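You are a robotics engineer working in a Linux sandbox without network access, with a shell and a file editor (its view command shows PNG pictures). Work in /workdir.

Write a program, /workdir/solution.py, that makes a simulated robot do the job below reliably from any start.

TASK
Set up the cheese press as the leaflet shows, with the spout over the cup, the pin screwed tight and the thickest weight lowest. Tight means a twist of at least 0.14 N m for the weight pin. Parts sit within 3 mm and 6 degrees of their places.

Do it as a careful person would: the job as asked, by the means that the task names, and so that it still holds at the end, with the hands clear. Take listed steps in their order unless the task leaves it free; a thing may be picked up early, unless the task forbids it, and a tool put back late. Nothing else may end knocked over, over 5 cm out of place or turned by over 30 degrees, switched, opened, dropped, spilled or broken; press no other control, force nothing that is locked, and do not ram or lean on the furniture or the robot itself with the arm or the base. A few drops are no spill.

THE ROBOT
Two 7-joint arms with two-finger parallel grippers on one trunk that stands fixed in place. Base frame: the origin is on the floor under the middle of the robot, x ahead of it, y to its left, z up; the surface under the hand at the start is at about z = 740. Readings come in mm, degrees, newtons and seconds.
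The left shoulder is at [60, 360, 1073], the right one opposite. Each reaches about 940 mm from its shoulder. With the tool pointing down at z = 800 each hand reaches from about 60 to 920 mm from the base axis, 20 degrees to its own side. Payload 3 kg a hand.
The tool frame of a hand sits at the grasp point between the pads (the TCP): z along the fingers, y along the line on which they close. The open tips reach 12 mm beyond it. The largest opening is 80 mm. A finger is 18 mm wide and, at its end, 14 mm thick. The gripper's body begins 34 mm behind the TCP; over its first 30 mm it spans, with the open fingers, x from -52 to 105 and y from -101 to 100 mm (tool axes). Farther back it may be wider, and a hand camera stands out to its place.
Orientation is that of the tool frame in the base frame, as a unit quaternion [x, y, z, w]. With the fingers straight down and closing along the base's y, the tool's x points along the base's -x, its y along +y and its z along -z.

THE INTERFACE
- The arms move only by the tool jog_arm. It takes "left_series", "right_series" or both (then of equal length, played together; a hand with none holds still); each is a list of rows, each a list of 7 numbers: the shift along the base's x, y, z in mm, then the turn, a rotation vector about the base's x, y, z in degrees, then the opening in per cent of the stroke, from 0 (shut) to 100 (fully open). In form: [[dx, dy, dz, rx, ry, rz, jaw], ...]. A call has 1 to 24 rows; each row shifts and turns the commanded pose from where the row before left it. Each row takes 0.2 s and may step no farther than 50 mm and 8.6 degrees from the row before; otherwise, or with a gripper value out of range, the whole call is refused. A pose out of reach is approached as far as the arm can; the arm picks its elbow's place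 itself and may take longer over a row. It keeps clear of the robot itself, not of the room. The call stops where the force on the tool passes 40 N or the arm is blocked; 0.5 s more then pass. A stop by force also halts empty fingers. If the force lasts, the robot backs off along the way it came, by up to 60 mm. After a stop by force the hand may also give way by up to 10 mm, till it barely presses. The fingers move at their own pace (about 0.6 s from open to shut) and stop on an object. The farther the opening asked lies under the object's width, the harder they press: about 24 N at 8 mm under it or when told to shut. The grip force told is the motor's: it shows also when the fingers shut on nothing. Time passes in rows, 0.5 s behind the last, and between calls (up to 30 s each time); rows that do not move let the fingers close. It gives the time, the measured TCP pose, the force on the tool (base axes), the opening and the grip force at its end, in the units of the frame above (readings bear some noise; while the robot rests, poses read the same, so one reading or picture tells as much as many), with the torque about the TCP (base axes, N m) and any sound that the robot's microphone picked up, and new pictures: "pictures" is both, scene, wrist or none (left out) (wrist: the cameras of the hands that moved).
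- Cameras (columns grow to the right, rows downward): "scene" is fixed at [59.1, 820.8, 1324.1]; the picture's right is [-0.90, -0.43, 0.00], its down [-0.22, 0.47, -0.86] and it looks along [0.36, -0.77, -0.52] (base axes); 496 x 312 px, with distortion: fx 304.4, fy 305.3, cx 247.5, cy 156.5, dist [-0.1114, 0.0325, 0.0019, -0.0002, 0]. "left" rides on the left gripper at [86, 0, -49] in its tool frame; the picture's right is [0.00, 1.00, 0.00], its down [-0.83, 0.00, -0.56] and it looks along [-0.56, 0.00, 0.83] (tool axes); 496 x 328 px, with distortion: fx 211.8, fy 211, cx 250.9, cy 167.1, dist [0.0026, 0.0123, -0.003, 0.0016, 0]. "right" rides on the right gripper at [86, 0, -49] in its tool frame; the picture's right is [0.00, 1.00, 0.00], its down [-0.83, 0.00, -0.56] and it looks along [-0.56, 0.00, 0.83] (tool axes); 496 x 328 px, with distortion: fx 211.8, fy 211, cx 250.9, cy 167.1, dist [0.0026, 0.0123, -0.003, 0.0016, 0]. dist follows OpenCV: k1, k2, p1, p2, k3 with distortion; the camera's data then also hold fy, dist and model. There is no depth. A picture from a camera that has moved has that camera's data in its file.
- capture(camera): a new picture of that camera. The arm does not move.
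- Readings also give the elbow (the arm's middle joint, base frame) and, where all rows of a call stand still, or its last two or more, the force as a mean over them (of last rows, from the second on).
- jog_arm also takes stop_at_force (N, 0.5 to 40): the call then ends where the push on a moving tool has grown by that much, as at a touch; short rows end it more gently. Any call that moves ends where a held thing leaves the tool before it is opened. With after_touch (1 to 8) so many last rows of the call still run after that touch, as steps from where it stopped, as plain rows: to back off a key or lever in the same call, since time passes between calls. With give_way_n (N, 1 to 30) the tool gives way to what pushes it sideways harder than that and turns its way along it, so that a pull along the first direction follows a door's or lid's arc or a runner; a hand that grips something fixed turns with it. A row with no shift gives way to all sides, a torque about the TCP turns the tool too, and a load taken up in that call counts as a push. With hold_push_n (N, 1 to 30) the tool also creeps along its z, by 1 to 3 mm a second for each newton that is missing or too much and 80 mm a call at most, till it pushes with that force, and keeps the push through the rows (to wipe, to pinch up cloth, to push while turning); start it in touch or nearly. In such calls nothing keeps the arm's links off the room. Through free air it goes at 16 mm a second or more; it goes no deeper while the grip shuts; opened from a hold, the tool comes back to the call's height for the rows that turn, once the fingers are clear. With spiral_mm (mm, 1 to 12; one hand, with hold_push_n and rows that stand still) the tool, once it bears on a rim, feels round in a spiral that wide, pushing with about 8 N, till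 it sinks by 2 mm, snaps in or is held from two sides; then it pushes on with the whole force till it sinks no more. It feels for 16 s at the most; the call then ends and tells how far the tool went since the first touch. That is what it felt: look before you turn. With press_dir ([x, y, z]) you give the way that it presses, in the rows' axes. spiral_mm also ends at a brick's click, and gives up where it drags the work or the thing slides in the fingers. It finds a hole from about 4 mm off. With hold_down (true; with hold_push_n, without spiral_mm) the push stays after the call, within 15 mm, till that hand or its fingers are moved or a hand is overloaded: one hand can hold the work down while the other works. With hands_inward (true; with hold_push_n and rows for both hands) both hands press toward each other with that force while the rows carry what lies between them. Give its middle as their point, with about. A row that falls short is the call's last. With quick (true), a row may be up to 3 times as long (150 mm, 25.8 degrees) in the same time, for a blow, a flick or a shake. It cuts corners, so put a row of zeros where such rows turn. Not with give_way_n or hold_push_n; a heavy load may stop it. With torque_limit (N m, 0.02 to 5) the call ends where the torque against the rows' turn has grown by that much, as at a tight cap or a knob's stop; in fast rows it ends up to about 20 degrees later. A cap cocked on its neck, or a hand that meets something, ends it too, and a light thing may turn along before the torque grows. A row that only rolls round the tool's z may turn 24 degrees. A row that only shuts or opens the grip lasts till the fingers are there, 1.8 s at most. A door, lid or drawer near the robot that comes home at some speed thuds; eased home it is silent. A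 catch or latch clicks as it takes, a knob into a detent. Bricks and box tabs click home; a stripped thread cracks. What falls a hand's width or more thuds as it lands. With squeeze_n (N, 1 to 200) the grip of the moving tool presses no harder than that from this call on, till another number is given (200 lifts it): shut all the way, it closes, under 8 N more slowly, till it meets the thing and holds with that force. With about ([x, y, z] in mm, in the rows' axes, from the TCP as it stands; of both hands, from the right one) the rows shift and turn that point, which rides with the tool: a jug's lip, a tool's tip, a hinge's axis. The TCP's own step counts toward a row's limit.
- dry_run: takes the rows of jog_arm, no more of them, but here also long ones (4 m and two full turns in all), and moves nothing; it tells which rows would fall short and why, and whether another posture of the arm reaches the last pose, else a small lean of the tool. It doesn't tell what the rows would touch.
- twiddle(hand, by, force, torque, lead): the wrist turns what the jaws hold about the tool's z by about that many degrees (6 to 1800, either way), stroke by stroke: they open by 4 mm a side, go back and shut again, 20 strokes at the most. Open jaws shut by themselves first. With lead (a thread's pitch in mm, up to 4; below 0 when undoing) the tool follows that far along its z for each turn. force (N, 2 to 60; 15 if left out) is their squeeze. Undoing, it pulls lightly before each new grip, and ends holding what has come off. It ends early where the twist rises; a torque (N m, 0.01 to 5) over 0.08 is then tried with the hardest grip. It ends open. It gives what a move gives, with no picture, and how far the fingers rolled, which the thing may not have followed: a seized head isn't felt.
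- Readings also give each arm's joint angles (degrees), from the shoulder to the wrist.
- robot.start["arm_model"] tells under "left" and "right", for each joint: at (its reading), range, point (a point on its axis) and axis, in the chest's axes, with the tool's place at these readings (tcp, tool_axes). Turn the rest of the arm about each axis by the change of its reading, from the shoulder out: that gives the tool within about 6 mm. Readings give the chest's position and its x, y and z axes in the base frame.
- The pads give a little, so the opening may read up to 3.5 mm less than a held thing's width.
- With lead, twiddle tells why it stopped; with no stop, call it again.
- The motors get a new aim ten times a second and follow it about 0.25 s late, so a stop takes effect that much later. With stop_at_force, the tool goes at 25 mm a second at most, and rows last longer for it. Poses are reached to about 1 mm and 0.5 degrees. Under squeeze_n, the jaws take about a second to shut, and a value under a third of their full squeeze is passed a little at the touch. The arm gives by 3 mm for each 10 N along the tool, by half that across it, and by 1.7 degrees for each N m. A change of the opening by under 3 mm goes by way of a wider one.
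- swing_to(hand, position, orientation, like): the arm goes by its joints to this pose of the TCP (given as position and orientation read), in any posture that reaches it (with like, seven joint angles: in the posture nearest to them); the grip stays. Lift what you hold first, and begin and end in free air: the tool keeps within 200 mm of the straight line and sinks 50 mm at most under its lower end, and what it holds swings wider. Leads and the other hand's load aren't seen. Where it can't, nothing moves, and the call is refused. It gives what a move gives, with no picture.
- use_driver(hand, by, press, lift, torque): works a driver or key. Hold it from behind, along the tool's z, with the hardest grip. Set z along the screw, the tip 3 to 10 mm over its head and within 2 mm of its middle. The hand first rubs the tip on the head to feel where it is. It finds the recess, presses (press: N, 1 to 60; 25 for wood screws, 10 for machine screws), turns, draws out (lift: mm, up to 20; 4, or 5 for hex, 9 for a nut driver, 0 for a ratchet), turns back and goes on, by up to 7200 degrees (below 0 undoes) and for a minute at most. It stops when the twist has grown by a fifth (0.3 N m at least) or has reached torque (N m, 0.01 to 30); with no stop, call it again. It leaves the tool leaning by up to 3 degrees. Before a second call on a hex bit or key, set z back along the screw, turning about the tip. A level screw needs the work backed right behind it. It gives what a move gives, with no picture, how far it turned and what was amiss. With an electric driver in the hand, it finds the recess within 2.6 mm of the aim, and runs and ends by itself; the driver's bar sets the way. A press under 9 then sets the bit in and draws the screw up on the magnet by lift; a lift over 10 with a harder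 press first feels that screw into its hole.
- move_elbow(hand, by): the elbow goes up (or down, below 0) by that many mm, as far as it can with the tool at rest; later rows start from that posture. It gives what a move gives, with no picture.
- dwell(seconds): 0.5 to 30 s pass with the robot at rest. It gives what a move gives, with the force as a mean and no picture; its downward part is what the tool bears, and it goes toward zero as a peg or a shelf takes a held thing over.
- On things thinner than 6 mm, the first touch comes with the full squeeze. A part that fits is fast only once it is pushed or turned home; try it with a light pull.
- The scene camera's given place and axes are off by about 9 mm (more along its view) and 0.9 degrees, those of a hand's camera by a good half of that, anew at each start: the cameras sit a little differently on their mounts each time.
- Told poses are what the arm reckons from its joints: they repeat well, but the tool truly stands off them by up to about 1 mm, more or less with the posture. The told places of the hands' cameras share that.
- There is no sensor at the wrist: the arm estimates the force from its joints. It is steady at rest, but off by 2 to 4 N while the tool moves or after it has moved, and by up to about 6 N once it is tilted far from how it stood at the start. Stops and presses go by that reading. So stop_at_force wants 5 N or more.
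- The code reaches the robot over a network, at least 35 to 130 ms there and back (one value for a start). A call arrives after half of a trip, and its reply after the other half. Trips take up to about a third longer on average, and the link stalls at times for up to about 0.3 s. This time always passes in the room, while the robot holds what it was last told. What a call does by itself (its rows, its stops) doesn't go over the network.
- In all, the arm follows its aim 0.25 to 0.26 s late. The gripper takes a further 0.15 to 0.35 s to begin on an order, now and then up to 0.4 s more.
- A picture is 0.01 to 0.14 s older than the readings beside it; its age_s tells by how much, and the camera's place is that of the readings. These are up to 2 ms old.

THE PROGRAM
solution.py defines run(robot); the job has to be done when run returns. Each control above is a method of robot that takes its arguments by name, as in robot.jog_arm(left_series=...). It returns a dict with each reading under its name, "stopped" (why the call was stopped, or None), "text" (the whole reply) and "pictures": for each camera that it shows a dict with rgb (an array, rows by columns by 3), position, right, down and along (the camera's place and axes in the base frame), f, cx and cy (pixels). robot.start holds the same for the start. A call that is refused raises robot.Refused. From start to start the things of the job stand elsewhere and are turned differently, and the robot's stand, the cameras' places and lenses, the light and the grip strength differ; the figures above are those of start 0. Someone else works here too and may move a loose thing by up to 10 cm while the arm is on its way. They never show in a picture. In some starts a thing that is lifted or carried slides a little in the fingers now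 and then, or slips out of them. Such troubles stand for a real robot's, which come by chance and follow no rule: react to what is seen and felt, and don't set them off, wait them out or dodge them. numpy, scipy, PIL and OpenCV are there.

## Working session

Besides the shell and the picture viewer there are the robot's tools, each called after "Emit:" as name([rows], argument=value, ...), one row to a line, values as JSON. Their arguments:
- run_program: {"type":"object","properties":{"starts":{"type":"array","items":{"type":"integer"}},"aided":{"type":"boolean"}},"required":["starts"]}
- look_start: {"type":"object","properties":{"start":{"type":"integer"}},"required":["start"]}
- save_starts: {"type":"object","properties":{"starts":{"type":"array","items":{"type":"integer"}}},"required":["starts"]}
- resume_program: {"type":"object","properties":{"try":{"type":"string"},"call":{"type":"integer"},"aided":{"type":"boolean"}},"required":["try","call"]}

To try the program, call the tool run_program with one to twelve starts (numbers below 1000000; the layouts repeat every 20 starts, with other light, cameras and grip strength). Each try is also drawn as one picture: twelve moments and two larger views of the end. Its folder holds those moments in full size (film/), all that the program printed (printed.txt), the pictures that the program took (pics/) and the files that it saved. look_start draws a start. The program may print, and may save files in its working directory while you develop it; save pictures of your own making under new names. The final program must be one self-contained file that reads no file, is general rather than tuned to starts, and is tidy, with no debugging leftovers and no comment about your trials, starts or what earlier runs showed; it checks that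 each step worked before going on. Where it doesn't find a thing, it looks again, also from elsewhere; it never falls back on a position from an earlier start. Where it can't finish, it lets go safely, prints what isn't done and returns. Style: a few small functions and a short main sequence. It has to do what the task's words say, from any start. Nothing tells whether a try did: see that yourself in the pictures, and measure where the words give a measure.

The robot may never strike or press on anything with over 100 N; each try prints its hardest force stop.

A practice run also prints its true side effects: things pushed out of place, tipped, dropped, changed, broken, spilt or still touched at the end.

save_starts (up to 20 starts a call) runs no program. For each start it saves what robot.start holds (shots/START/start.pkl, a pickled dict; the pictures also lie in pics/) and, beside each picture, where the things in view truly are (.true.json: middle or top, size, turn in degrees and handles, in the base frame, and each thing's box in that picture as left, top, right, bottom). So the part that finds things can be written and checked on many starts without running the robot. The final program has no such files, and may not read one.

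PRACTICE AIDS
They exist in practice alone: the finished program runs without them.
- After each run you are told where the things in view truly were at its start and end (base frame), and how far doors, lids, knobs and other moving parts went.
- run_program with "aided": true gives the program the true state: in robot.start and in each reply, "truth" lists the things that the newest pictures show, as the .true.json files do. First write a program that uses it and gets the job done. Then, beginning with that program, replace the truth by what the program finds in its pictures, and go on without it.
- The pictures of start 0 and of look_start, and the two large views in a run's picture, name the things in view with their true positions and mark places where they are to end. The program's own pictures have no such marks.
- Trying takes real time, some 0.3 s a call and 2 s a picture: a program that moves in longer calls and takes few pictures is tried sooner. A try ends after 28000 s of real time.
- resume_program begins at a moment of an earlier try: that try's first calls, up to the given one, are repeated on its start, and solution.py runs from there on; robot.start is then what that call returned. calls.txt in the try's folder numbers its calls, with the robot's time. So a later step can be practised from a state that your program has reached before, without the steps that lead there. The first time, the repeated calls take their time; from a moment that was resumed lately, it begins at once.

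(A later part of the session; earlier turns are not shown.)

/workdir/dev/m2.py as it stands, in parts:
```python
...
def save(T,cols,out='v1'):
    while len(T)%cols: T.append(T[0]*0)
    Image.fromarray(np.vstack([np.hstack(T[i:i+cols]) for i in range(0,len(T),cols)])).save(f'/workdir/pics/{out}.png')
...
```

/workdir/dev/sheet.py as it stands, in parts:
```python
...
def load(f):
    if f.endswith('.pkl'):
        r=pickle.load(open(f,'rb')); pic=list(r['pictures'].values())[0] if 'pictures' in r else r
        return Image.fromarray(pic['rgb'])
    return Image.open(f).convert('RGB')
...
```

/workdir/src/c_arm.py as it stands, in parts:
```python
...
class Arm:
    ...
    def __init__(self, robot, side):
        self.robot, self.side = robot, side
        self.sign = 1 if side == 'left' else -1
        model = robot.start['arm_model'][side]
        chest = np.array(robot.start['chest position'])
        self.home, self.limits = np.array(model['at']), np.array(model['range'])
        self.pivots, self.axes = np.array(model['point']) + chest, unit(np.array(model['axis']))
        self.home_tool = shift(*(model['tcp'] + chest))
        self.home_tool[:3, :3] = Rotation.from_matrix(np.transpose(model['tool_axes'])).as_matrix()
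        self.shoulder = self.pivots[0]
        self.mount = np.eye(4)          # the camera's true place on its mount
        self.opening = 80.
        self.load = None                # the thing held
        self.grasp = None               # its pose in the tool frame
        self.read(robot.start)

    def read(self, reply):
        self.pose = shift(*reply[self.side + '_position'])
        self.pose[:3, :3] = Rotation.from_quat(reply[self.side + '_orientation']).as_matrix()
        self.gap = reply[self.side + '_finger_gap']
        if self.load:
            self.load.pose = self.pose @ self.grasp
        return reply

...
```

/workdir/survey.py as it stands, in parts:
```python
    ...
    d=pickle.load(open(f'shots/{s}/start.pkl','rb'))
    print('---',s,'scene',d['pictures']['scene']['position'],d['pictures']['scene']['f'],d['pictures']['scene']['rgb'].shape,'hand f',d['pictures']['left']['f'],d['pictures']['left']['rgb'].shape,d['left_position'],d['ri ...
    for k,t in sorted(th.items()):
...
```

View /workdir/pics/v.png

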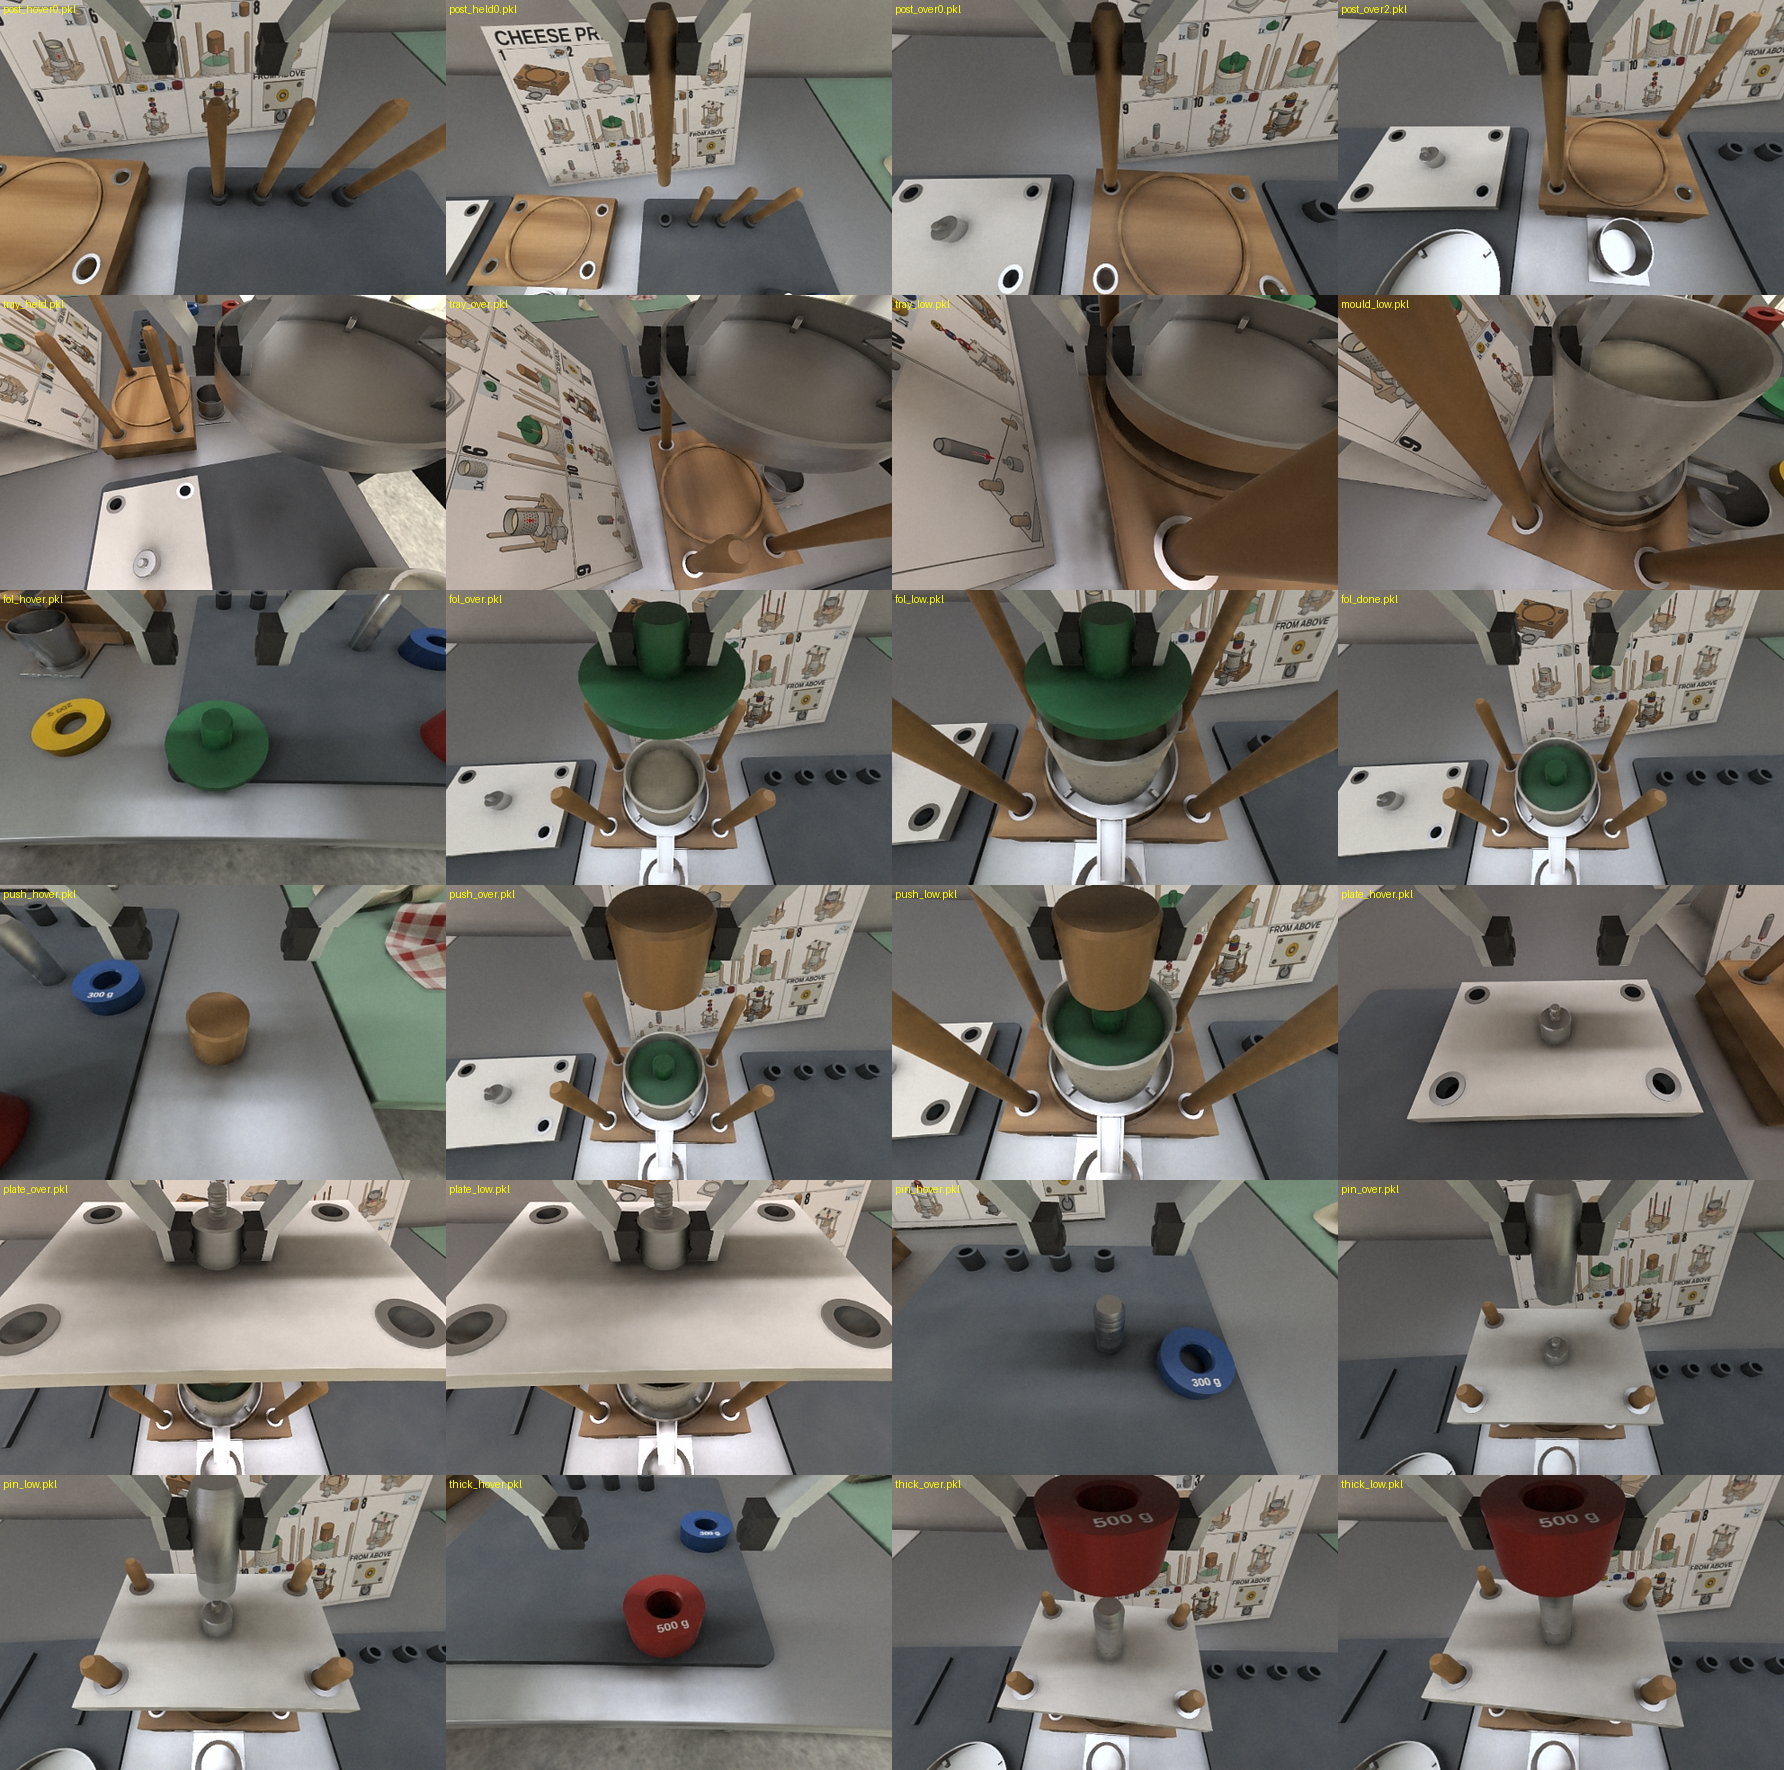

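```bash
cd /workdir
python3 - <<'E'
import pickle,numpy as np
for s in range(0,20,2):
    st=pickle.load(open(f'/workdir/shots/{s}/start.pkl','rb'))
    for c in('left','right'):
        p=st['pictures'][c]; print(s,c,p['f'],p['fy'],p['cx'],p['cy'],p['dist'],p['rgb'].shape,p['model'],end=' | ')
    print()
E
cat dev/m3.py | head -60; cat runs/009_start18/printed.txt | cut -c1-200 | head -30
```

```text
0 left 211.8 211.0 250.9 167.1 [ 0.0026  0.0123 -0.003   0.0016  0.    ] (328, 496, 3) radial | 0 right 211.8 211.0 250.9 167.1 [ 0.0026  0.0123 -0.003   0.0016  0.    ] (328, 496, 3) radial | 
2 left 211.8 211.0 250.9 167.1 [ 0.0026  0.0123 -0.003   0.0016  0.    ] (328, 496, 3) radial | 2 right 211.8 211.0 250.9 167.1 [ 0.0026  0.0123 -0.003   0.0016  0.    ] (328, 496, 3) radial | 
4 left 211.8 211.0 250.9 167.1 [ 0.0026  0.0123 -0.003   0.0016  0.    ] (328, 496, 3) radial | 4 right 211.8 211.0 250.9 167.1 [ 0.0026  0.0123 -0.003   0.0016  0.    ] (328, 496, 3) radial | 
6 left 211.8 211.0 250.9 167.1 [ 0.0026  0.0123 -0.003   0.0016  0.    ] (328, 496, 3) radial | 6 right 211.8 211.0 250.9 167.1 [ 0.0026  0.0123 -0.003   0.0016  0.    ] (328, 496, 3) radial | 
8 left 211.8 211.0 250.9 167.1 [ 0.0026  0.0123 -0.003   0.0016  0.    ] (328, 496, 3) radial | 8 right 211.8 211.0 250.9 167.1 [ 0.0026  0.0123 -0.003   0.0016  0.    ] (328, 496, 3) radial | 
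10 left 211.8 211.0 250.9 167.1 [ 0.0026  0.0123 -0.003   0.0016  0.    ] (328, 496, 3) radial | 10 right 211.8 211.0 250.9 167.1 [ 0.0026  0.0123 -0.003   0.0016  0.    ] (328, 496, 3) radial | 
12 left 211.8 211.0 250.9 167.1 [ 0.0026  0.0123 -0.003   0.0016  0.    ] (328, 496, 3) radial | 12 right 211.8 211.0 250.9 167.1 [ 0.0026  0.0123 -0.003   0.0016  0.    ] (328, 496, 3) radial | 
14 left 211.8 211.0 250.9 167.1 [ 0.0026  0.0123 -0.003   0.0016  0.    ] (328, 496, 3) radial | 14 right 211.8 211.0 250.9 167.1 [ 0.0026  0.0123 -0.003   0.0016  0.    ] (328, 496, 3) radial | 
16 left 211.8 211.0 250.9 167.1 [ 0.0026  0.0123 -0.003   0.0016  0.    ] (328, 496, 3) radial | 16 right 211.8 211.0 250.9 167.1 [ 0.0026  0.0123 -0.003   0.0016  0.    ] (328, 496, 3) radial | 
18 left 211.8 211.0 250.9 167.1 [ 0.0026  0.0123 -0.003   0.0016  0.    ] (328, 496, 3) radial | 18 right 211.8 211.0 250.9 167.1 [ 0.0026  0.0123 -0.003   0.0016  0.    ] (328, 496, 3) radial | 
from m2 import *
def arcs(v,c,r,z,kind,n=48):
    d=v.p-np.array([c[0],c[1],z]); a=np.degrees(np.arctan2(d[1],d[0]))
    if kind=='all': return circ([c[0],c[1],z],r,n)
    if kind=='near': return circ([c[0],c[1],z],r,n//2,a-55,a+55)
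    if kind=='far': return circ([c[0],c[1],z],r,n//2,a+110,a+250)
def meas(name,views,c,rings,out=None,rng=(3,2,1.5,1.2,1,1)):
    vs=[L(n) for n in views]
    def model(x,i): return cat([arcs(vs[i],x[:2],x[2+2*k],x[3+2*k],r[2]) for k,r in enumerate(rings)])
    x=fit(vs,model,np.r_[c,[q for r in rings for q in r[:2]]],rng,np.full(2+2*len(rings),3.)); print(name,x[:2],[tuple(x[2+2*k:4+2*k].round(1).tolist()) for k in range(len(rings))])
    if out: draw(vs,model,x,f'/workdir/pics/{out}.png',1.6)
Rb=[f'Rb{i}' for i in range(1,12)]
meas('ring',Rb,[601.7,-82],[(65,793,'all'),(61.5,793,'all')])
meas('cupring',['Rt0','Rt1','Rb8','Rb7'],[498,-82],[(25.5,746,'all'),(24,743,'far')])
meas('fol',['Rfol0','Rfol1','Rb1','Rb4','Rb8'],[557.5,-267],[(42,754,'all'),(42,748,'near'),(9.5,782,'all'),(11,754,'near')])
meas('pin',['Rpin0','Rpin1','Rthin1'],[499.5,-350],[(9,806,'all'),(12,748,'near')])
meas('thin',['Rthin0','Rthin1','Rpin0','Rthick0'],[437.5,-372],[(29,760,'all'),(29,748,'near'),(14,760,'all')])
meas('thick',['Rthick0','Rthick1','Rthin0'],[411.5,-462],[(29,778,'all'),(29,748,'near'),(14,778,'all')])
meas('push',['Rpush0','Rpush1'],[497,-568],[(22,780,'all'),(23,740,'near')])
meas('mould',[f'Lmould{i}' for i in range(4)],[529,324],[(47,829,'all'),(44.5,829,'all'),(43,803,'far')])
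meas('tray',[f'Ltray{i}' for i in range(4)],[436.4,138.8],[(60,769,'all'),(58,769,'all'),(58,751,'far')])
meas('boss',[f'Lplate{i}' for i in range(4)],[673,154],[(12,790,'all'),(12,770,'near'),(3,804,'all')])
vs=[L(f'Lplate{i}') for i in range(4)]
def model(x,i):
    cx,cy,z,yaw,hu,hv,ro,w,d0,zh,ri,zi=x
    R=Rot.from_euler('z',yaw,degrees=True).as_matrix(); d1=d0
    l=[circ([a*hv,b*hu,zh],ro,24) for a in(-1,1) for b in(-1,1)]+[circ([a*hv,b*hu,zi],ri,24) for a in(-1,1) for b in(-1,1)]
    l+=[seg([-d0,-w,0],[d1,-w,0]),seg([-d0,w,0],[d1,w,0]),seg([d1,-w,0],[d1,w,0]),seg([-d0,-w,0],[-d0,w,0])]
    P,T=cat(l); return P@R.T+[cx,cy,z],T@R.T
print('plate',fit(vs,model,[673,154,770,-1,75,45,12,95,64,0.3,8,0.3],(3,2,1.5,1.2)))
vs=[L(n) for n in Rb]
def model(x,i):
    l=[circ([601.74+a*45,-82.05+b*75,x[1]],x[0],24) for a in(-1,1) for b in(-1,1)]
    return cat(l)
print('socket',fit(vs,model,[8.5,789.5],(2,1.5,1.2)))
T=[top(L('Lplate0'),[628,229,770],30,25,8),top(L('Rb3'),[556.7,-157,789.5],30,25,8),top(L('Rt0'),[556.7,-157,789.5],30,25,8),
 top(L('Ltray0'),[436.4,138.8,758],120,100,2,yaw=-41),side(L('Ltray3'),[436.4,138.8,758],120,100,2),side(L('Lmould1'),[529,324,799],120,100,2)]
save(T,3)
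tray grip t 127.8 [545.8 172.4 765.7] F [1.3, 0.5, -1.9] T [-0.08, -0.23, -0.02] gap 2.7 33.8 []
lift t 131.4 [545.9 172.1 975.7] F [0.5, 2.1, -4.4] T [-0.23, -0.32, -0.1] gap 2.7 34.1 []
   truth [([471.0, 180.0, 968.0], -89.0, 0, [957.0, 978.0])]
   truth [([618.0, -11.0, 970.0], -92.0, 0, [959.0, 980.0])]
low t 142.2 [690.4 -22.3 819.5] F [0.8, 1.5, -2.0] T [-0.14, -0.13, -0.1] gap 2.7 34.1 []
  stop t 145.0 [692.  -23.2 807.6] F [-0.4, 2.9, -1.2] T [-0.25, -0.08, 0.0] gap 2.7 34.4 ["stopped in row 9 (left hand): the force on the tool changed by as much as was asked; the commanded pose now 
tray down t 146.2 [692.1 -23.2 807.6] F [0.8, 0.1, -0.1] T [0.06, 0.03, 0.1] gap 16.8 0.1 []
   truth [([618.0, -11.0, 800.0], -92.0, 0, [790.0, 810.0])]
   truth [([682.0, 63.0, 854.0], -90.0, 0, [768.0, 940.0]), ([676.0, -87.0, 854.0], -91.0, 0, [768.0, 940.0]), ([593.0, 67.0, 854.0], -90.0, 0, [768.0, 940.0]), ([586.0, -83.0, 854.0], -90.0, 0, [768.
mould grip t 158.2 [444.8 345.4 821. ] F [0.4, 0.2, 0.6] T [0.06, 0.05, 0.05] gap 4.0 34.3 []
lift t 162.0 [ 444.8  345.5 1040.6] F [2.2, 1.2, -5.4] T [-0.13, -0.12, -0.02] gap 4.0 33.9 []
   truth [([404.0, 330.0, 1007.0], -38.0, 1, [966.0, 1048.0])]
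   truth [([636.0, -10.0, 1007.0], -40.0, 0, [967.0, 1047.0])]
low t 173.8 [677.9   3.9 892.5] F [1.3, 0.3, -3.8] T [-0.11, -0.25, 0.14] gap 3.8 34.0 []
  stop t 177.8 [677.9   3.4 867. ] F [-0.7, 0.6, -1.6] T [0.02, -0.41, 0.19] gap 3.8 34.1 ["stopped in row 16 (left hand): the force on the tool changed by as much as was asked; the commanded pose now
mould down t 179.0 [677.9   3.4 867.2] F [0.4, -1.3, -0.3] T [0.05, -0.27, 0.04] gap 15.8 0.1 []
   truth [([635.0, -10.0, 834.0], -40.0, 0, [794.0, 874.0])]
   truth [([618.0, -11.0, 800.0], -92.0, 0, [790.0, 810.0])]
fol grip t 194.5 [ 404.6 -196.1  772.7] F [0.7, 0.2, 1.6] T [0.08, 0.07, 0.24] gap 23.3 34.3 []
lift t 196.5 [ 403.1 -196.4 1030.2] F [-0.1, -0.2, 0.7] T [0.02, -0.03, -0.02] gap 23.3 34.3 []
  stop t 206.1 [634.8  -9.6 873.9] F [0.1, 0.4, 2.6] T [-0.05, -0.01, 0.1] gap 23.3 34.1 ["stopped in row 17 (right hand): the force on the tool changed by as much as was asked; the commanded pose now
fol down t 207.3 [634.8  -9.6 873.8] F [-0.2, 0.5, 2.1] T [-0.13, 0.02, 0.08] gap 34.2 0.1 []
   truth [([634.0, -10.0, 866.0], 117.0, 0, [849.0, 883.0])]
push grip t 221.3 [ 481.2 -548.7  770.3] F [0.5, 0.4, 0.6] T [0.11, -0.07, -0.01] gap 44.9 34.2 []
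lift t 223.3 [ 480.7 -548.2 1028.9] F [0.6, -0.2, 0.4] T [0.08, 0.07, -0.01] gap 44.9 34.2 []
  stop t 233.8 [635.2 -10.  889.3] F [-0.1, -0.3, 3.0] T [0.02, -0.01, -0.03] gap 44.9 34.4 ["stopped in row 17 (right hand): the force on the tool changed by as much as was asked; the commanded pose 
push down t 235.4 [634.8 -10.8 889.4] F [0.1, -0.2, 2.0] T [-0.06, -0.04, -0.05] gap 58.0 0.1 []
   truth [([635.0, -11.0, 879.0], -37.0, 0, [859.0, 899.0])]
plate grip t 251.8 [636.  236.7 784.1] F [1.1, -0.2, 0.4] T [-0.35, -0.34, 0.31] gap 23.7 33.6 []
lift t 253.8 [ 635.6  236.4 1029. ] F [-0.7, -0.1, -4.9] T [-0.08, -0.31, 0.04] gap 23.7 34.2 []
```

```bash
cd /workdir && cat > src/a_geometry.py <<'E'
"""Sets up the cheese press in the order of its leaflet.

Lengths are in mm and angles in degrees; a pose is a 4 x 4 matrix. The wrist cameras find the
parts by matching their shapes to edges. Grips and paths are chosen against the same shapes.
"""
import itertools

import cv2
import numpy as np
from scipy.spatial.transform import Rotation

DOWN = np.diag([-1., 1., -1., 1.])      # the tool with its fingers straight down
TABLE = 740.
AREA = (190, 1000, -760, 700)           # where on the table things may stand


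class Trouble(Exception):
    """A step went wrong."""


# ---------------------------------------------------------------- geometry

def shift(x=0., y=0., z=0.):
    pose = np.eye(4)
    pose[:3, 3] = x, y, z
    return pose


def turn(x=0., y=0., z=0.):
    pose = np.eye(4)
    pose[:3, :3] = Rotation.from_rotvec([x, y, z], degrees=True).as_matrix()
    return pose


def nudge(step):
    """The pose for three shifts and a rotation vector."""
    return shift(*step[:3]) @ turn(*step[3:])


def rotvec(pose):
    return Rotation.from_matrix(pose[..., :3, :3]).as_rotvec(degrees=True)


inverse = np.linalg.inv


def length(vectors):
    return np.linalg.norm(vectors, axis=-1)


def unit(vectors):
    return vectors / (length(vectors)[..., None] + 1e-9)


def moved(pose, points):
    """Points (..., n, 3) carried by poses (..., 4, 4)."""
    return points @ np.swapaxes(pose[..., :3, :3], -1, -2) + pose[..., None, :3, 3]


def apart(pose, other):
    return length((pose - other)[..., :3, 3])


def wrapped(angle, period=360.):
    return (angle + period / 2) % period - period / 2


def heading(pose):
    """The turn about the vertical, told by the pose's y axis."""
    return np.degrees(np.arctan2(-pose[..., 0, 1], pose[..., 1, 1]))


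def tilt(pose):
    return np.degrees(np.arccos(np.clip(pose[..., 2, 2], -1, 1)))


def levelled(pose):
    return shift(*pose[:3, 3]) @ turn(z=heading(pose))


def revolved(*profile, x=0., y=0.):
    """The faces swept by a line of (radius, height) points, given from the foot up the outside."""
    radius, z = np.array(profile, float).T[:, :, None]
    angles = np.linspace(0, 2 * np.pi, 4 * int(4.5 + radius.max() / 8) + 1)
    grid = np.stack([x + radius * np.cos(angles), y + radius * np.sin(angles), z + 0 * angles], -1)
    return np.stack([grid[:-1, :-1], grid[:-1, 1:], grid[1:, 1:], grid[1:, :-1]], 2).reshape(-1, 4, 3)


def solid(low, high):
    """The faces between a bottom and a top, each of four corners counterclockwise."""
    sides = [[low[i - 1], low[i], high[i], high[i - 1]] for i in range(4)]
    return np.array([low[::-1], high, *sides], float)


def rectangle(x0, x1, y0, y1, z):
    return [(x0, y0, z), (x1, y0, z), (x1, y1, z), (x0, y1, z)]


def block(x0, x1, y0, y1, z0, z1):
    return solid(rectangle(x0, x1, y0, y1, z0), rectangle(x0, x1, y0, y1, z1))


def copies(faces, *angles):
    return np.vstack([moved(turn(z=angle), faces) for angle in angles])


def thinned(points, step):
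    """About one of the points for each cube of that size."""
    return points[np.unique(np.round(points / step), axis=0, return_index=True)[1]]


class Shape:
    """Flat faces, with points all over them and short pieces of their edges."""

    def __init__(self, *solids):
        self.faces = faces = np.vstack(solids)
        self.normals = unit(np.cross(faces[:, 2] - faces[:, 0], faces[:, 3] - faces[:, 1]))
        sides, points = {}, []
        for face, normal in zip(faces, self.normals):
            ends = np.roll(face, -1, 0)
            for a, b in zip(face, ends):
                if length(a - b) > .01:
                    sides.setdefault(tuple(np.round(a + b + .001, 1)), [a, b]).append(normal)
            across, along = (length(ends - face).reshape(2, 2).max(0) / 2.5).astype(int) + 2
            points.append(np.linspace(np.linspace(face[0], face[1], across),
                                      np.linspace(face[3], face[2], across), along).reshape(-1, 3))
        self.skin = np.vstack(points)
        self.sparse = thinned(self.skin, 5)
        pieces = []
        for a, b, *normals in sides.values():
            count = int(length(b - a) / 4) + 1
            sharp = len(normals) == 1 or normals[0] @ normals[1] < .85
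            pieces += [[a + (i + .5) / count * (b - a), (b - a) / count, normals[0], normals[-1], [sharp] * 3]
                       for i in range(count)]
        self.pieces = np.array(pieces)
        self.middle = (self.skin.min(0) + self.skin.max(0)) / 2
        self.radius = length(self.skin - self.middle).max()

    def hides(self, eye, points):
        """Which of the points lie behind the shape, seen from the eye."""
        front = np.einsum('fi,fi->f', self.normals, eye - self.faces[:, 0]) > 0
        corners, normals, rays = self.faces[front] - eye, self.normals[front], points - eye
        hit = rays @ normals.T < np.einsum('fi,fi->f', normals, corners[:, 0]) - .6
        for i in range(4):
            hit &= rays @ np.cross(corners[:, i - 1], corners[:, i]).T <= 1e-6
        return hit.any(1)

    def outline(self, eye):
        """The middles and spans of the edge pieces that show from the eye."""
        middles, spans = self.pieces[:, 0], self.pieces[:, 1]
        facing = (np.einsum('eki,ei->ek', self.pieces[:, 2:4], eye - middles) > 0).sum(1)
        shown = np.flatnonzero((facing == 1) | (facing == 2) & (self.pieces[:, 4, 0] > 0))
        shown = shown[~self.hides(eye, middles[shown])]
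        return middles[shown], spans[shown]


E
cat > src/b_parts.py <<'E'
# ---------------------------------------------------------------- the things on the table

class Thing:
    """A thing with its shape (origin in the middle of its foot) and, once it is found, its pose.

    period: the turn about its own axis after which it looks the same, 0 if it is round.
    pinch: the radius at which the fingers take it (0: across its middle), the height, and its width there.
    """

    def __init__(self, name, shape, colour='plain', period=0, pinch=None, topples=False):
        self.name, self.shape, self.colour, self.period = name, shape, colour, period
        self.pinch, self.topples = pinch, topples
        self.pose = None


SOCKETS = [(x, y) for x in (45, -45) for y in (75, -75)]
CUP_RING = -103.5


def base_shape():
    return Shape(block(-68, 68, -95, 95, 34, 50), block(-68, 68, 50, 85, 0, 34), block(-68, 68, -85, -50, 0, 34),
                 revolved((65.2, 50), (65.2, 54), (61.5, 54), (61.5, 50)), block(-137, -68, -33, 33, 0, 4),
                 revolved((26.5, 4), (26.5, 7), (24.4, 7), (24.4, 4), x=CUP_RING),
                 *[revolved((11.6, 50.6), (8, 50.6), x=x, y=y) for x, y in SOCKETS])


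def tray_shape():
    return Shape(revolved((0, 0), (60, 0), (60, 20), (57.5, 20), (57.5, 4), (0, 4)),
                 block(-96, -59, -8, 8, 3, 5), block(-96, -59, 8, 10, 3, 11), block(-96, -59, -10, -8, 3, 11),
                 copies(block(48, 57, -2, 2, 4, 12), 45, 135, 225, 315))


def plate_shape():
    return Shape(block(-64, 64, -95, 95, 0, 14), revolved((12, 14), (12, 33), (3.7, 33), (3.7, 46), (0, 46)),
                 *[revolved((12, 14.3), (8, 14.3), x=x, y=y) for x, y in SOCKETS])


def board_shape(*fittings):
    return Shape(block(-170, 170, -165, 165, 0, 8), *fittings)


def weight(name, colour, height):
    shape = Shape(revolved((13, 0), (29, 0), (29, height), (13.5, height), (13, 0)))
    return Thing(name + ' weight', shape, colour, pinch=(0, height + 2, 58))


class Kit:
    """All the things of the job."""

    def __init__(self):
        self.base = Thing('base', base_shape(), 'wood', 360)
        self.leaflet = Thing('leaflet', Shape(solid(rectangle(0, 193, -210, 210, 0),
                                                    rectangle(135, 137, -210, 210, 265))), period=360)
        self.boards = [
            Thing('left board', board_shape(), period=360),
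            Thing('right board', board_shape(*[revolved((11, 8), (11, 28), (7.5, 28), x=125, y=y)
                                               for y in (-45, 10, 65, 120)]), period=360)]
        self.cup = Thing('cup', Shape(revolved((0, 0), (23.5, 0), (27, 42), (25.5, 42), (22.2, 2), (0, 2))),
                         pinch=(0, 31, 52), topples=True)
        post = Shape(revolved((0, 0), (7, 0), (7, 163), (4.3, 172), (0, 172)))
        self.posts = [Thing('post', post, 'wood', pinch=(0, 157, 14), topples=True) for _ in SOCKETS]
        self.tray = Thing('tray', tray_shape(), period=360, pinch=(58.8, 17, 2.5))
        self.mould = Thing('mould', Shape(revolved((0, 0), (47, 0), (47, 80), (44.3, 80), (44.3, 55), (0, 55))),
                           pinch=(45.7, 73, 3))
        self.follower = Thing('follower', Shape(revolved((0, 0), (42, 0), (42, 10), (12, 10), (12, 32.5),
                                                         (10.5, 34), (0, 34))), 'green', pinch=(0, 26, 24))
        self.pusher = Thing('pusher', Shape(revolved((0, 0), (23, 0), (23, 39), (22, 40), (0, 40))), 'wood',
                            pinch=(0, 31, 46), topples=True)
        self.plate = Thing('plate', plate_shape(), period=180, pinch=(0, 28, 24))
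        self.pin = Thing('pin', Shape(revolved((0, 0), (12, 0), (12, 48), (9.2, 58), (0, 58))),
                         pinch=(0, 42, 24), topples=True)
        self.weights = [weight('thick', 'red', 30), weight('medium', 'blue', 18), weight('thin', 'yellow', 12)]
        self.things = [self.base, self.leaflet, *self.boards, self.plate, self.mould, self.tray, self.follower,
                       *self.weights, *self.posts, self.pusher, self.cup, self.pin]

    def known(self, *but):
        return [thing for thing in self.things if thing.pose is not None and thing not in but]


def finger(gap):
    """A finger in the tool frame."""
    inner = gap / 2
    return np.vstack([block(-9, 9, inner, inner + 14, -9, 12),
                      solid(rectangle(-10, 10, inner + 10, inner + 27, -34), rectangle(-9, 9, inner + 1, inner + 17, -9))])


E
cat > src/c_vision.py <<'E'
# ---------------------------------------------------------------- seeing

HUES = {'red': (-18, 12), 'wood': (17, 41), 'yellow': (41, 64), 'green': (95, 170), 'blue': (200, 240)}


class View:
    """A picture of a wrist camera, straightened, with its gradients and colours."""

    def __init__(self, arm, picture):
        self.arm = arm
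        self.fingers = Thing('fingers', Shape(copies(finger(arm.gap), 0, 180)))
        self.fingers.pose = arm.pose
        self.told = shift(*picture['position'])
        self.told[:3, :3] = np.transpose([picture['right'], picture['down'], picture['along']])
        self.lens = np.array([[picture['f'], 0, picture['cx']], [0, picture['fy'], picture['cy']], [0, 0, 1]])
        self.size = picture['rgb'].shape[1::-1]
        maps = cv2.initUndistortRectifyMap(self.lens, np.array(picture['dist']), None, self.lens, self.size, cv2.CV_32FC1)
        self.image = cv2.remap(picture['rgb'].astype('f4'), *maps, cv2.INTER_CUBIC, borderMode=cv2.BORDER_REPLICATE)
        smooth = cv2.GaussianBlur(self.image, (0, 0), .6)
        self.du, self.dv = cv2.Scharr(smooth, -1, 1, 0, scale=1 / 32), cv2.Scharr(smooth, -1, 0, 1, scale=1 / 32)
        self.grain = np.percentile(np.sqrt((self.du ** 2 + self.dv ** 2).sum(2)), 35) + .2
        self.open = np.pad(np.ones((self.size[1] - 6, self.size[0] - 6), 'u1'), 3)
        for face in self.project(moved(arm.pose, self.fingers.shape.faces)):
            cv2.fillConvexPoly(self.open, np.round(face).astype('i4'), 0)
        self.open = cv2.erode(self.open, np.ones((7, 7)))

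    @property
    def pose(self):
        return self.told @ self.arm.mount

    def project(self, points, pose=np.eye(4)):
        """The pixels of points that are given in the frame of that pose."""
        local = moved(inverse(self.pose) @ pose, points) @ self.lens.T
        return local[..., :2] / np.maximum(local[..., 2:], 1)

    def cells(self, pixels):
        """Row and column for each pixel; those outside the picture land on its border."""
        index = np.clip(pixels + .5, 0, np.array(self.size) - 1).astype('i4')
        return index[..., 1], index[..., 0]

    def coloured(self, colour):
        """Where the picture has this colour."""
        grey = np.median(self.image / (self.image.mean(2, keepdims=True) + 1), (0, 1))
        hue, saturation, _ = cv2.split(cv2.cvtColor(cv2.blur(self.image, (3, 3)) / grey.astype('f4'), cv2.COLOR_RGB2HSV))
        if colour == 'plain':
            return saturation < .3
        low, high = HUES[colour]
        return (saturation > .22) & ((hue - low) % 360 < high - low)

    def edge_field(self, blur):
        """The way that edges run near each pixel, as a complex number of twice their angle."""
        squares = ((self.dv - 1j * self.du) ** 2).sum(2)
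        squares /= np.abs(squares) + (3 * self.grain) ** 2
        real, imaginary, weight = (cv2.GaussianBlur(part, (0, 0), blur) for part in (squares.real, squares.imag, np.abs(squares)))
        return (real + 1j * imaginary) / (weight + .3 / blur)

    def outline(self, thing, pose, others=()):
        """The edge pieces of a thing that this picture should show."""
        eye = self.pose[None, :3, 3]
        middles, spans = thing.shape.outline(moved(inverse(pose), eye)[0])
        shown = self.open[self.cells(self.project(middles, pose))] > 0
        for other in others:
            back = inverse(other.pose)
            shown[shown] = ~other.shape.hides(moved(back, eye)[0], moved(back @ pose, middles[shown]))
        return middles[shown], spans[shown]

    def edges_near(self, middles, spans, pose, reach):
        """For edge pieces: the nearest edges in the picture, their normals, their length, and whether there are any."""
        pixels = self.project(middles, pose)
        along = self.project(middles + spans, pose) - pixels
        normal = unit(along)[:, ::-1] * [1, -1]
        offsets = np.arange(-reach - .5, reach + .51, .5)
        spots = pixels[:, None] + offsets[:, None] * normal[:, None]
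        du, dv = (sum(cv2.remap(part, (spots + side * unit(along)[:, None]).astype('f4'), None, cv2.INTER_CUBIC)
                      for side in (-1.2, 0, 1.2)) / 3 for part in (self.du, self.dv))
        u, v = normal.T[:, :, None, None]
        across, lengthwise = length(u * du + v * dv), length(v * du - u * dv)
        before, here, after = across[:, :-2], across[:, 1:-1], across[:, 2:]
        peaks = (here >= before) & (here > after) & (here > 1.8 * self.grain) & (here > 1.7 * lengthwise[:, 1:-1])
        worth = peaks * np.sqrt(here) * np.exp(-(offsets[1:-1] / reach) ** 2)
        best = np.arange(len(pixels)), worth.argmax(1)
        exact = offsets[1:-1][best[1]] + .25 * np.clip((after - before) / (2 * here - before - after + 1e-6), -1, 1)[best]
        return pixels + exact[:, None] * normal, normal, length(along), worth[best] > 0


def fit(thing, pose, views, slack, others=(), reaches=(5, 3, 2, 1.5), calibrate=False):
    """Moves the pose (and, to calibrate, the camera on its mount) till the outline lies on the pictures' edges.

    slack says how far the pose may be off, along and about its own axes.
    """
    arm, pivot = views[0].arm, shift(*thing.shape.middle)
    mount = arm.mount
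    stiffness = 1 / np.array([*slack, 5, 5, 5, .6, .6, .6][:12 if calibrate else 6]) ** 2
    state = np.zeros(len(stiffness))

    def posed(state):
        if calibrate:
            arm.mount = mount @ nudge(state[6:])
        return pose @ pivot @ nudge(state[:6]) @ inverse(pivot)

    def misses(state):
        trial = posed(state)
        return np.concatenate([((view.project(middles, trial) - pixels) * normals).sum(1)
                               for view, middles, pixels, normals, *_ in found])

    for number, reach in enumerate(reaches):
        now = posed(state)
        if number % 2 == 0:
            outlines = [(view, *view.outline(thing, now, others)) for view in views]
        found = [(view, middles, *view.edges_near(middles, spans, now, reach))
                 for view, middles, spans in outlines if len(middles)]
        if not found:
            break
        weights = np.concatenate([np.minimum(sizes, 4) * there / 2 for *_, sizes, there in found])
        miss = misses(state)
        slopes = np.stack([misses(state + .01 * step) - miss for step in np.eye(len(state))], 1) / .01
        change = np.zeros(len(state))
        for scale in reach / np.array([1, 1.5, 2, 2.5, 3]):
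            weighed = slopes.T * weights / (1 + ((miss + slopes @ change) / scale) ** 2) ** 2
            change = -np.linalg.solve(weighed @ slopes + np.diag(stiffness), weighed @ miss + stiffness * state)
        state += change
    return posed(state)


def agreement(thing, pose, views, others=()):
    """The share of the outline that lies on edges in the pictures, and the outline's length in pixels."""
    matched, total = 0., 0.
    for view in views:
        middles, spans = view.outline(thing, pose, others)
        if len(middles):
            *_, sizes, there = view.edges_near(middles, spans, pose, 1)
            matched, total = matched + sizes @ there, total + sizes.sum()
    return matched / (total + 20), total


E
cat > dev/lib.py <<'E'
import pickle,types,time,glob,json,sys,os
src=''.join(open(f).read() for f in sorted(glob.glob('/workdir/src/[a-z]_*.py')) if os.path.basename(f)[0]<=os.environ.get('UPTO','z'))
exec(compile(src,'/tmp/src_all.py','exec')); open('/tmp/src_all.py','w').write(src)
from PIL import Image
np.set_printoptions(precision=2,suppress=True,linewidth=200)
NOM=None
def nominal():
    s=pickle.load(open('/workdir/shots/0/start.pkl','rb')); p=s['pictures']['right']
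    T=shift(*s['right_position']); T[:3,:3]=Rotation.from_quat(s['right_orientation']).as_matrix()
    C=shift(*p['position']); C[:3,:3]=np.transpose([p['right'],p['down'],p['along']]); return inverse(T)@C
NOM=nominal()
class FakeArm:
    def __init__(s,c=np.zeros(6)): s.mount=nudge(c); s.gap=80
def oldview(f,arm,gap=80):
    r=pickle.load(open(f,'rb')); p=list(r['pictures'].values())[0]
    C=shift(*p['position']); C[:3,:3]=np.transpose([p['right'],p['down'],p['along']])
    arm.pose=C@inverse(NOM); arm.gap=gap; v=View(arm,p); v.name=os.path.basename(f); v.truth=r.get('truth'); return v
def overlay(v,items,others=(),sc=2,mask=True,crop=None):
    im=cv2.resize(np.clip(v.image,0,255).astype('u1'),None,fx=sc,fy=sc,interpolation=cv2.INTER_CUBIC)
    if mask:
        m=cv2.resize(v.open,None,fx=sc,fy=sc,interpolation=cv2.INTER_NEAREST); cs,_=cv2.findContours(m,cv2.RETR_LIST,cv2.CHAIN_APPROX_NONE); cv2.drawContours(im,cs,-1,(255,0,255),1)
    U=[]
    for t,pose in items:
        m,s=v.outline(t,pose,[o for o in others if o is not t])
        if not len(m): continue
        ok=v.edges_near(m,s,pose,1)[3]; u=v.project(m,pose); U.append(u)
        for a,k in zip(u,ok):
            x,y=((a+.5)*sc-.5).round().astype(int); im[y:y+1+(sc>2),x:x+1+(sc>2)]=(0,255,0) if k else (255,0,0)
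    if crop:
        c=(np.vstack(U).mean(0)*sc).astype(int) if U else np.array([100,100]); im=np.pad(im,((crop,crop),(crop,crop),(0,0)))[c[1]+crop//2:c[1]+crop//2+crop,c[0]+crop//2:c[0]+crop//2+crop]
    im=np.ascontiguousarray(im[::-1,::-1]); cv2.putText(im,getattr(v,'name',''),(3,12),0,.45,(255,255,0)); return im
def sheet(T,cols,name='v'):
    T=list(T)
    while len(T)%cols: T.append(T[0]*0)
    Image.fromarray(np.vstack([np.hstack(T[i:i+cols]) for i in range(0,len(T),cols)])).save(f'/workdir/pics/{name}.png')
def show(p): return f"{p[:3,3]} h{heading(p):.1f} t{tilt(p):.1f}"
E
mv src/c_arm.py dev/old_arm.py
cat > dev/t1.py <<'E'
exec(open('/workdir/dev/lib.py').read())
t=time.time(); kit=Kit(); print('kit',time.time()-t)
R=FakeArm(); L=FakeArm(); D='/workdir/runs/006_start13/'
rv=[oldview(D+f'Rb{i}.pkl',R) for i in range(12)]; lv=[oldview(D+f'Lb{i}.pkl',L) for i in range(9)]
print('views',time.time()-t,[round(v.grain,1) for v in rv])
for A,vs in((R,rv),(L,lv)):
    t=time.time(); p=shift(602,-82,740)
    p=fit(kit.base,p,vs,[20,20,10,.3,.3,10],reaches=(12,8,5,3,2,1.5,1.5),calibrate=True)
    print(show(p),A.mount[:3,3],rotvec(A.mount),time.time()-t,[round(agreement(kit.base,p,[v])[0],2) for v in vs]); A.base=p
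    print([ (fit(kit.base,p,[v],[2,2,2,.1,.1,2],reaches=(2,1.5))-p)[:3,3].round(1).tolist() for v in vs])
pickle.dump((R.mount,L.mount),open('/tmp/cal6.pkl','wb'))
sheet([overlay(rv[i],[(kit.base,R.base)]) for i in(1,7,8,10)],2)
E
python3 dev/t1.py
```

```text
kit 0.45488595962524414
views 0.9888432025909424 [np.float32(2.0), np.float32(1.9), np.float32(2.2), np.float32(2.0), np.float32(1.9), np.float32(1.8), np.float32(2.2), np.float32(2.0), np.float32(2.2), np.float32(1.9), np.float32(2.0), np.float32(1.9)]
[602.06 -82.08 738.94] h0.1 t0.5 [-3.61  2.99  3.49] [ 0.68  0.24 -0.61] 0.6588654518127441 [np.float64(0.88), np.float64(0.87), np.float64(0.86), np.float64(0.88), np.float64(0.89), np.float64(0.88), np.float64(0.86), np.float64(0.86), np.float64(0.75), np.float64(0.9), np.float64(0.88), np.float64(0.88)]
[[0.3, -0.0, 0.1], [-0.1, 0.1, 0.1], [0.2, -0.1, 0.3], [-0.1, -0.0, -0.2], [-0.2, -0.0, 0.2], [0.1, 0.1, -0.4], [0.3, -0.0, 0.4], [0.0, 0.2, -0.5], [-0.4, -0.1, 0.4], [0.1, -0.0, -0.0], [0.1, 0.2, -0.2], [-0.1, -0.0, -0.3]]
[603.22 -82.23 741.05] h0.3 t0.4 [-0.33 -2.5   1.14] [ 0.19 -0.21 -0.4 ] 0.5440196990966797 [np.float64(0.94), np.float64(0.92), np.float64(0.95), np.float64(0.96), np.float64(0.95), np.float64(0.83), np.float64(0.96), np.float64(0.96), np.float64(0.95)]
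[[0.1, 0.1, -0.0], [0.1, -0.1, -0.2], [0.3, 0.0, 0.1], [-0.1, -0.2, 0.0], [-0.6, 0.0, 0.6], [-0.4, 0.3, 0.4], [-0.1, -0.0, -0.1], [-0.1, -0.3, -0.3], [0.2, -0.1, -0.6]]
```

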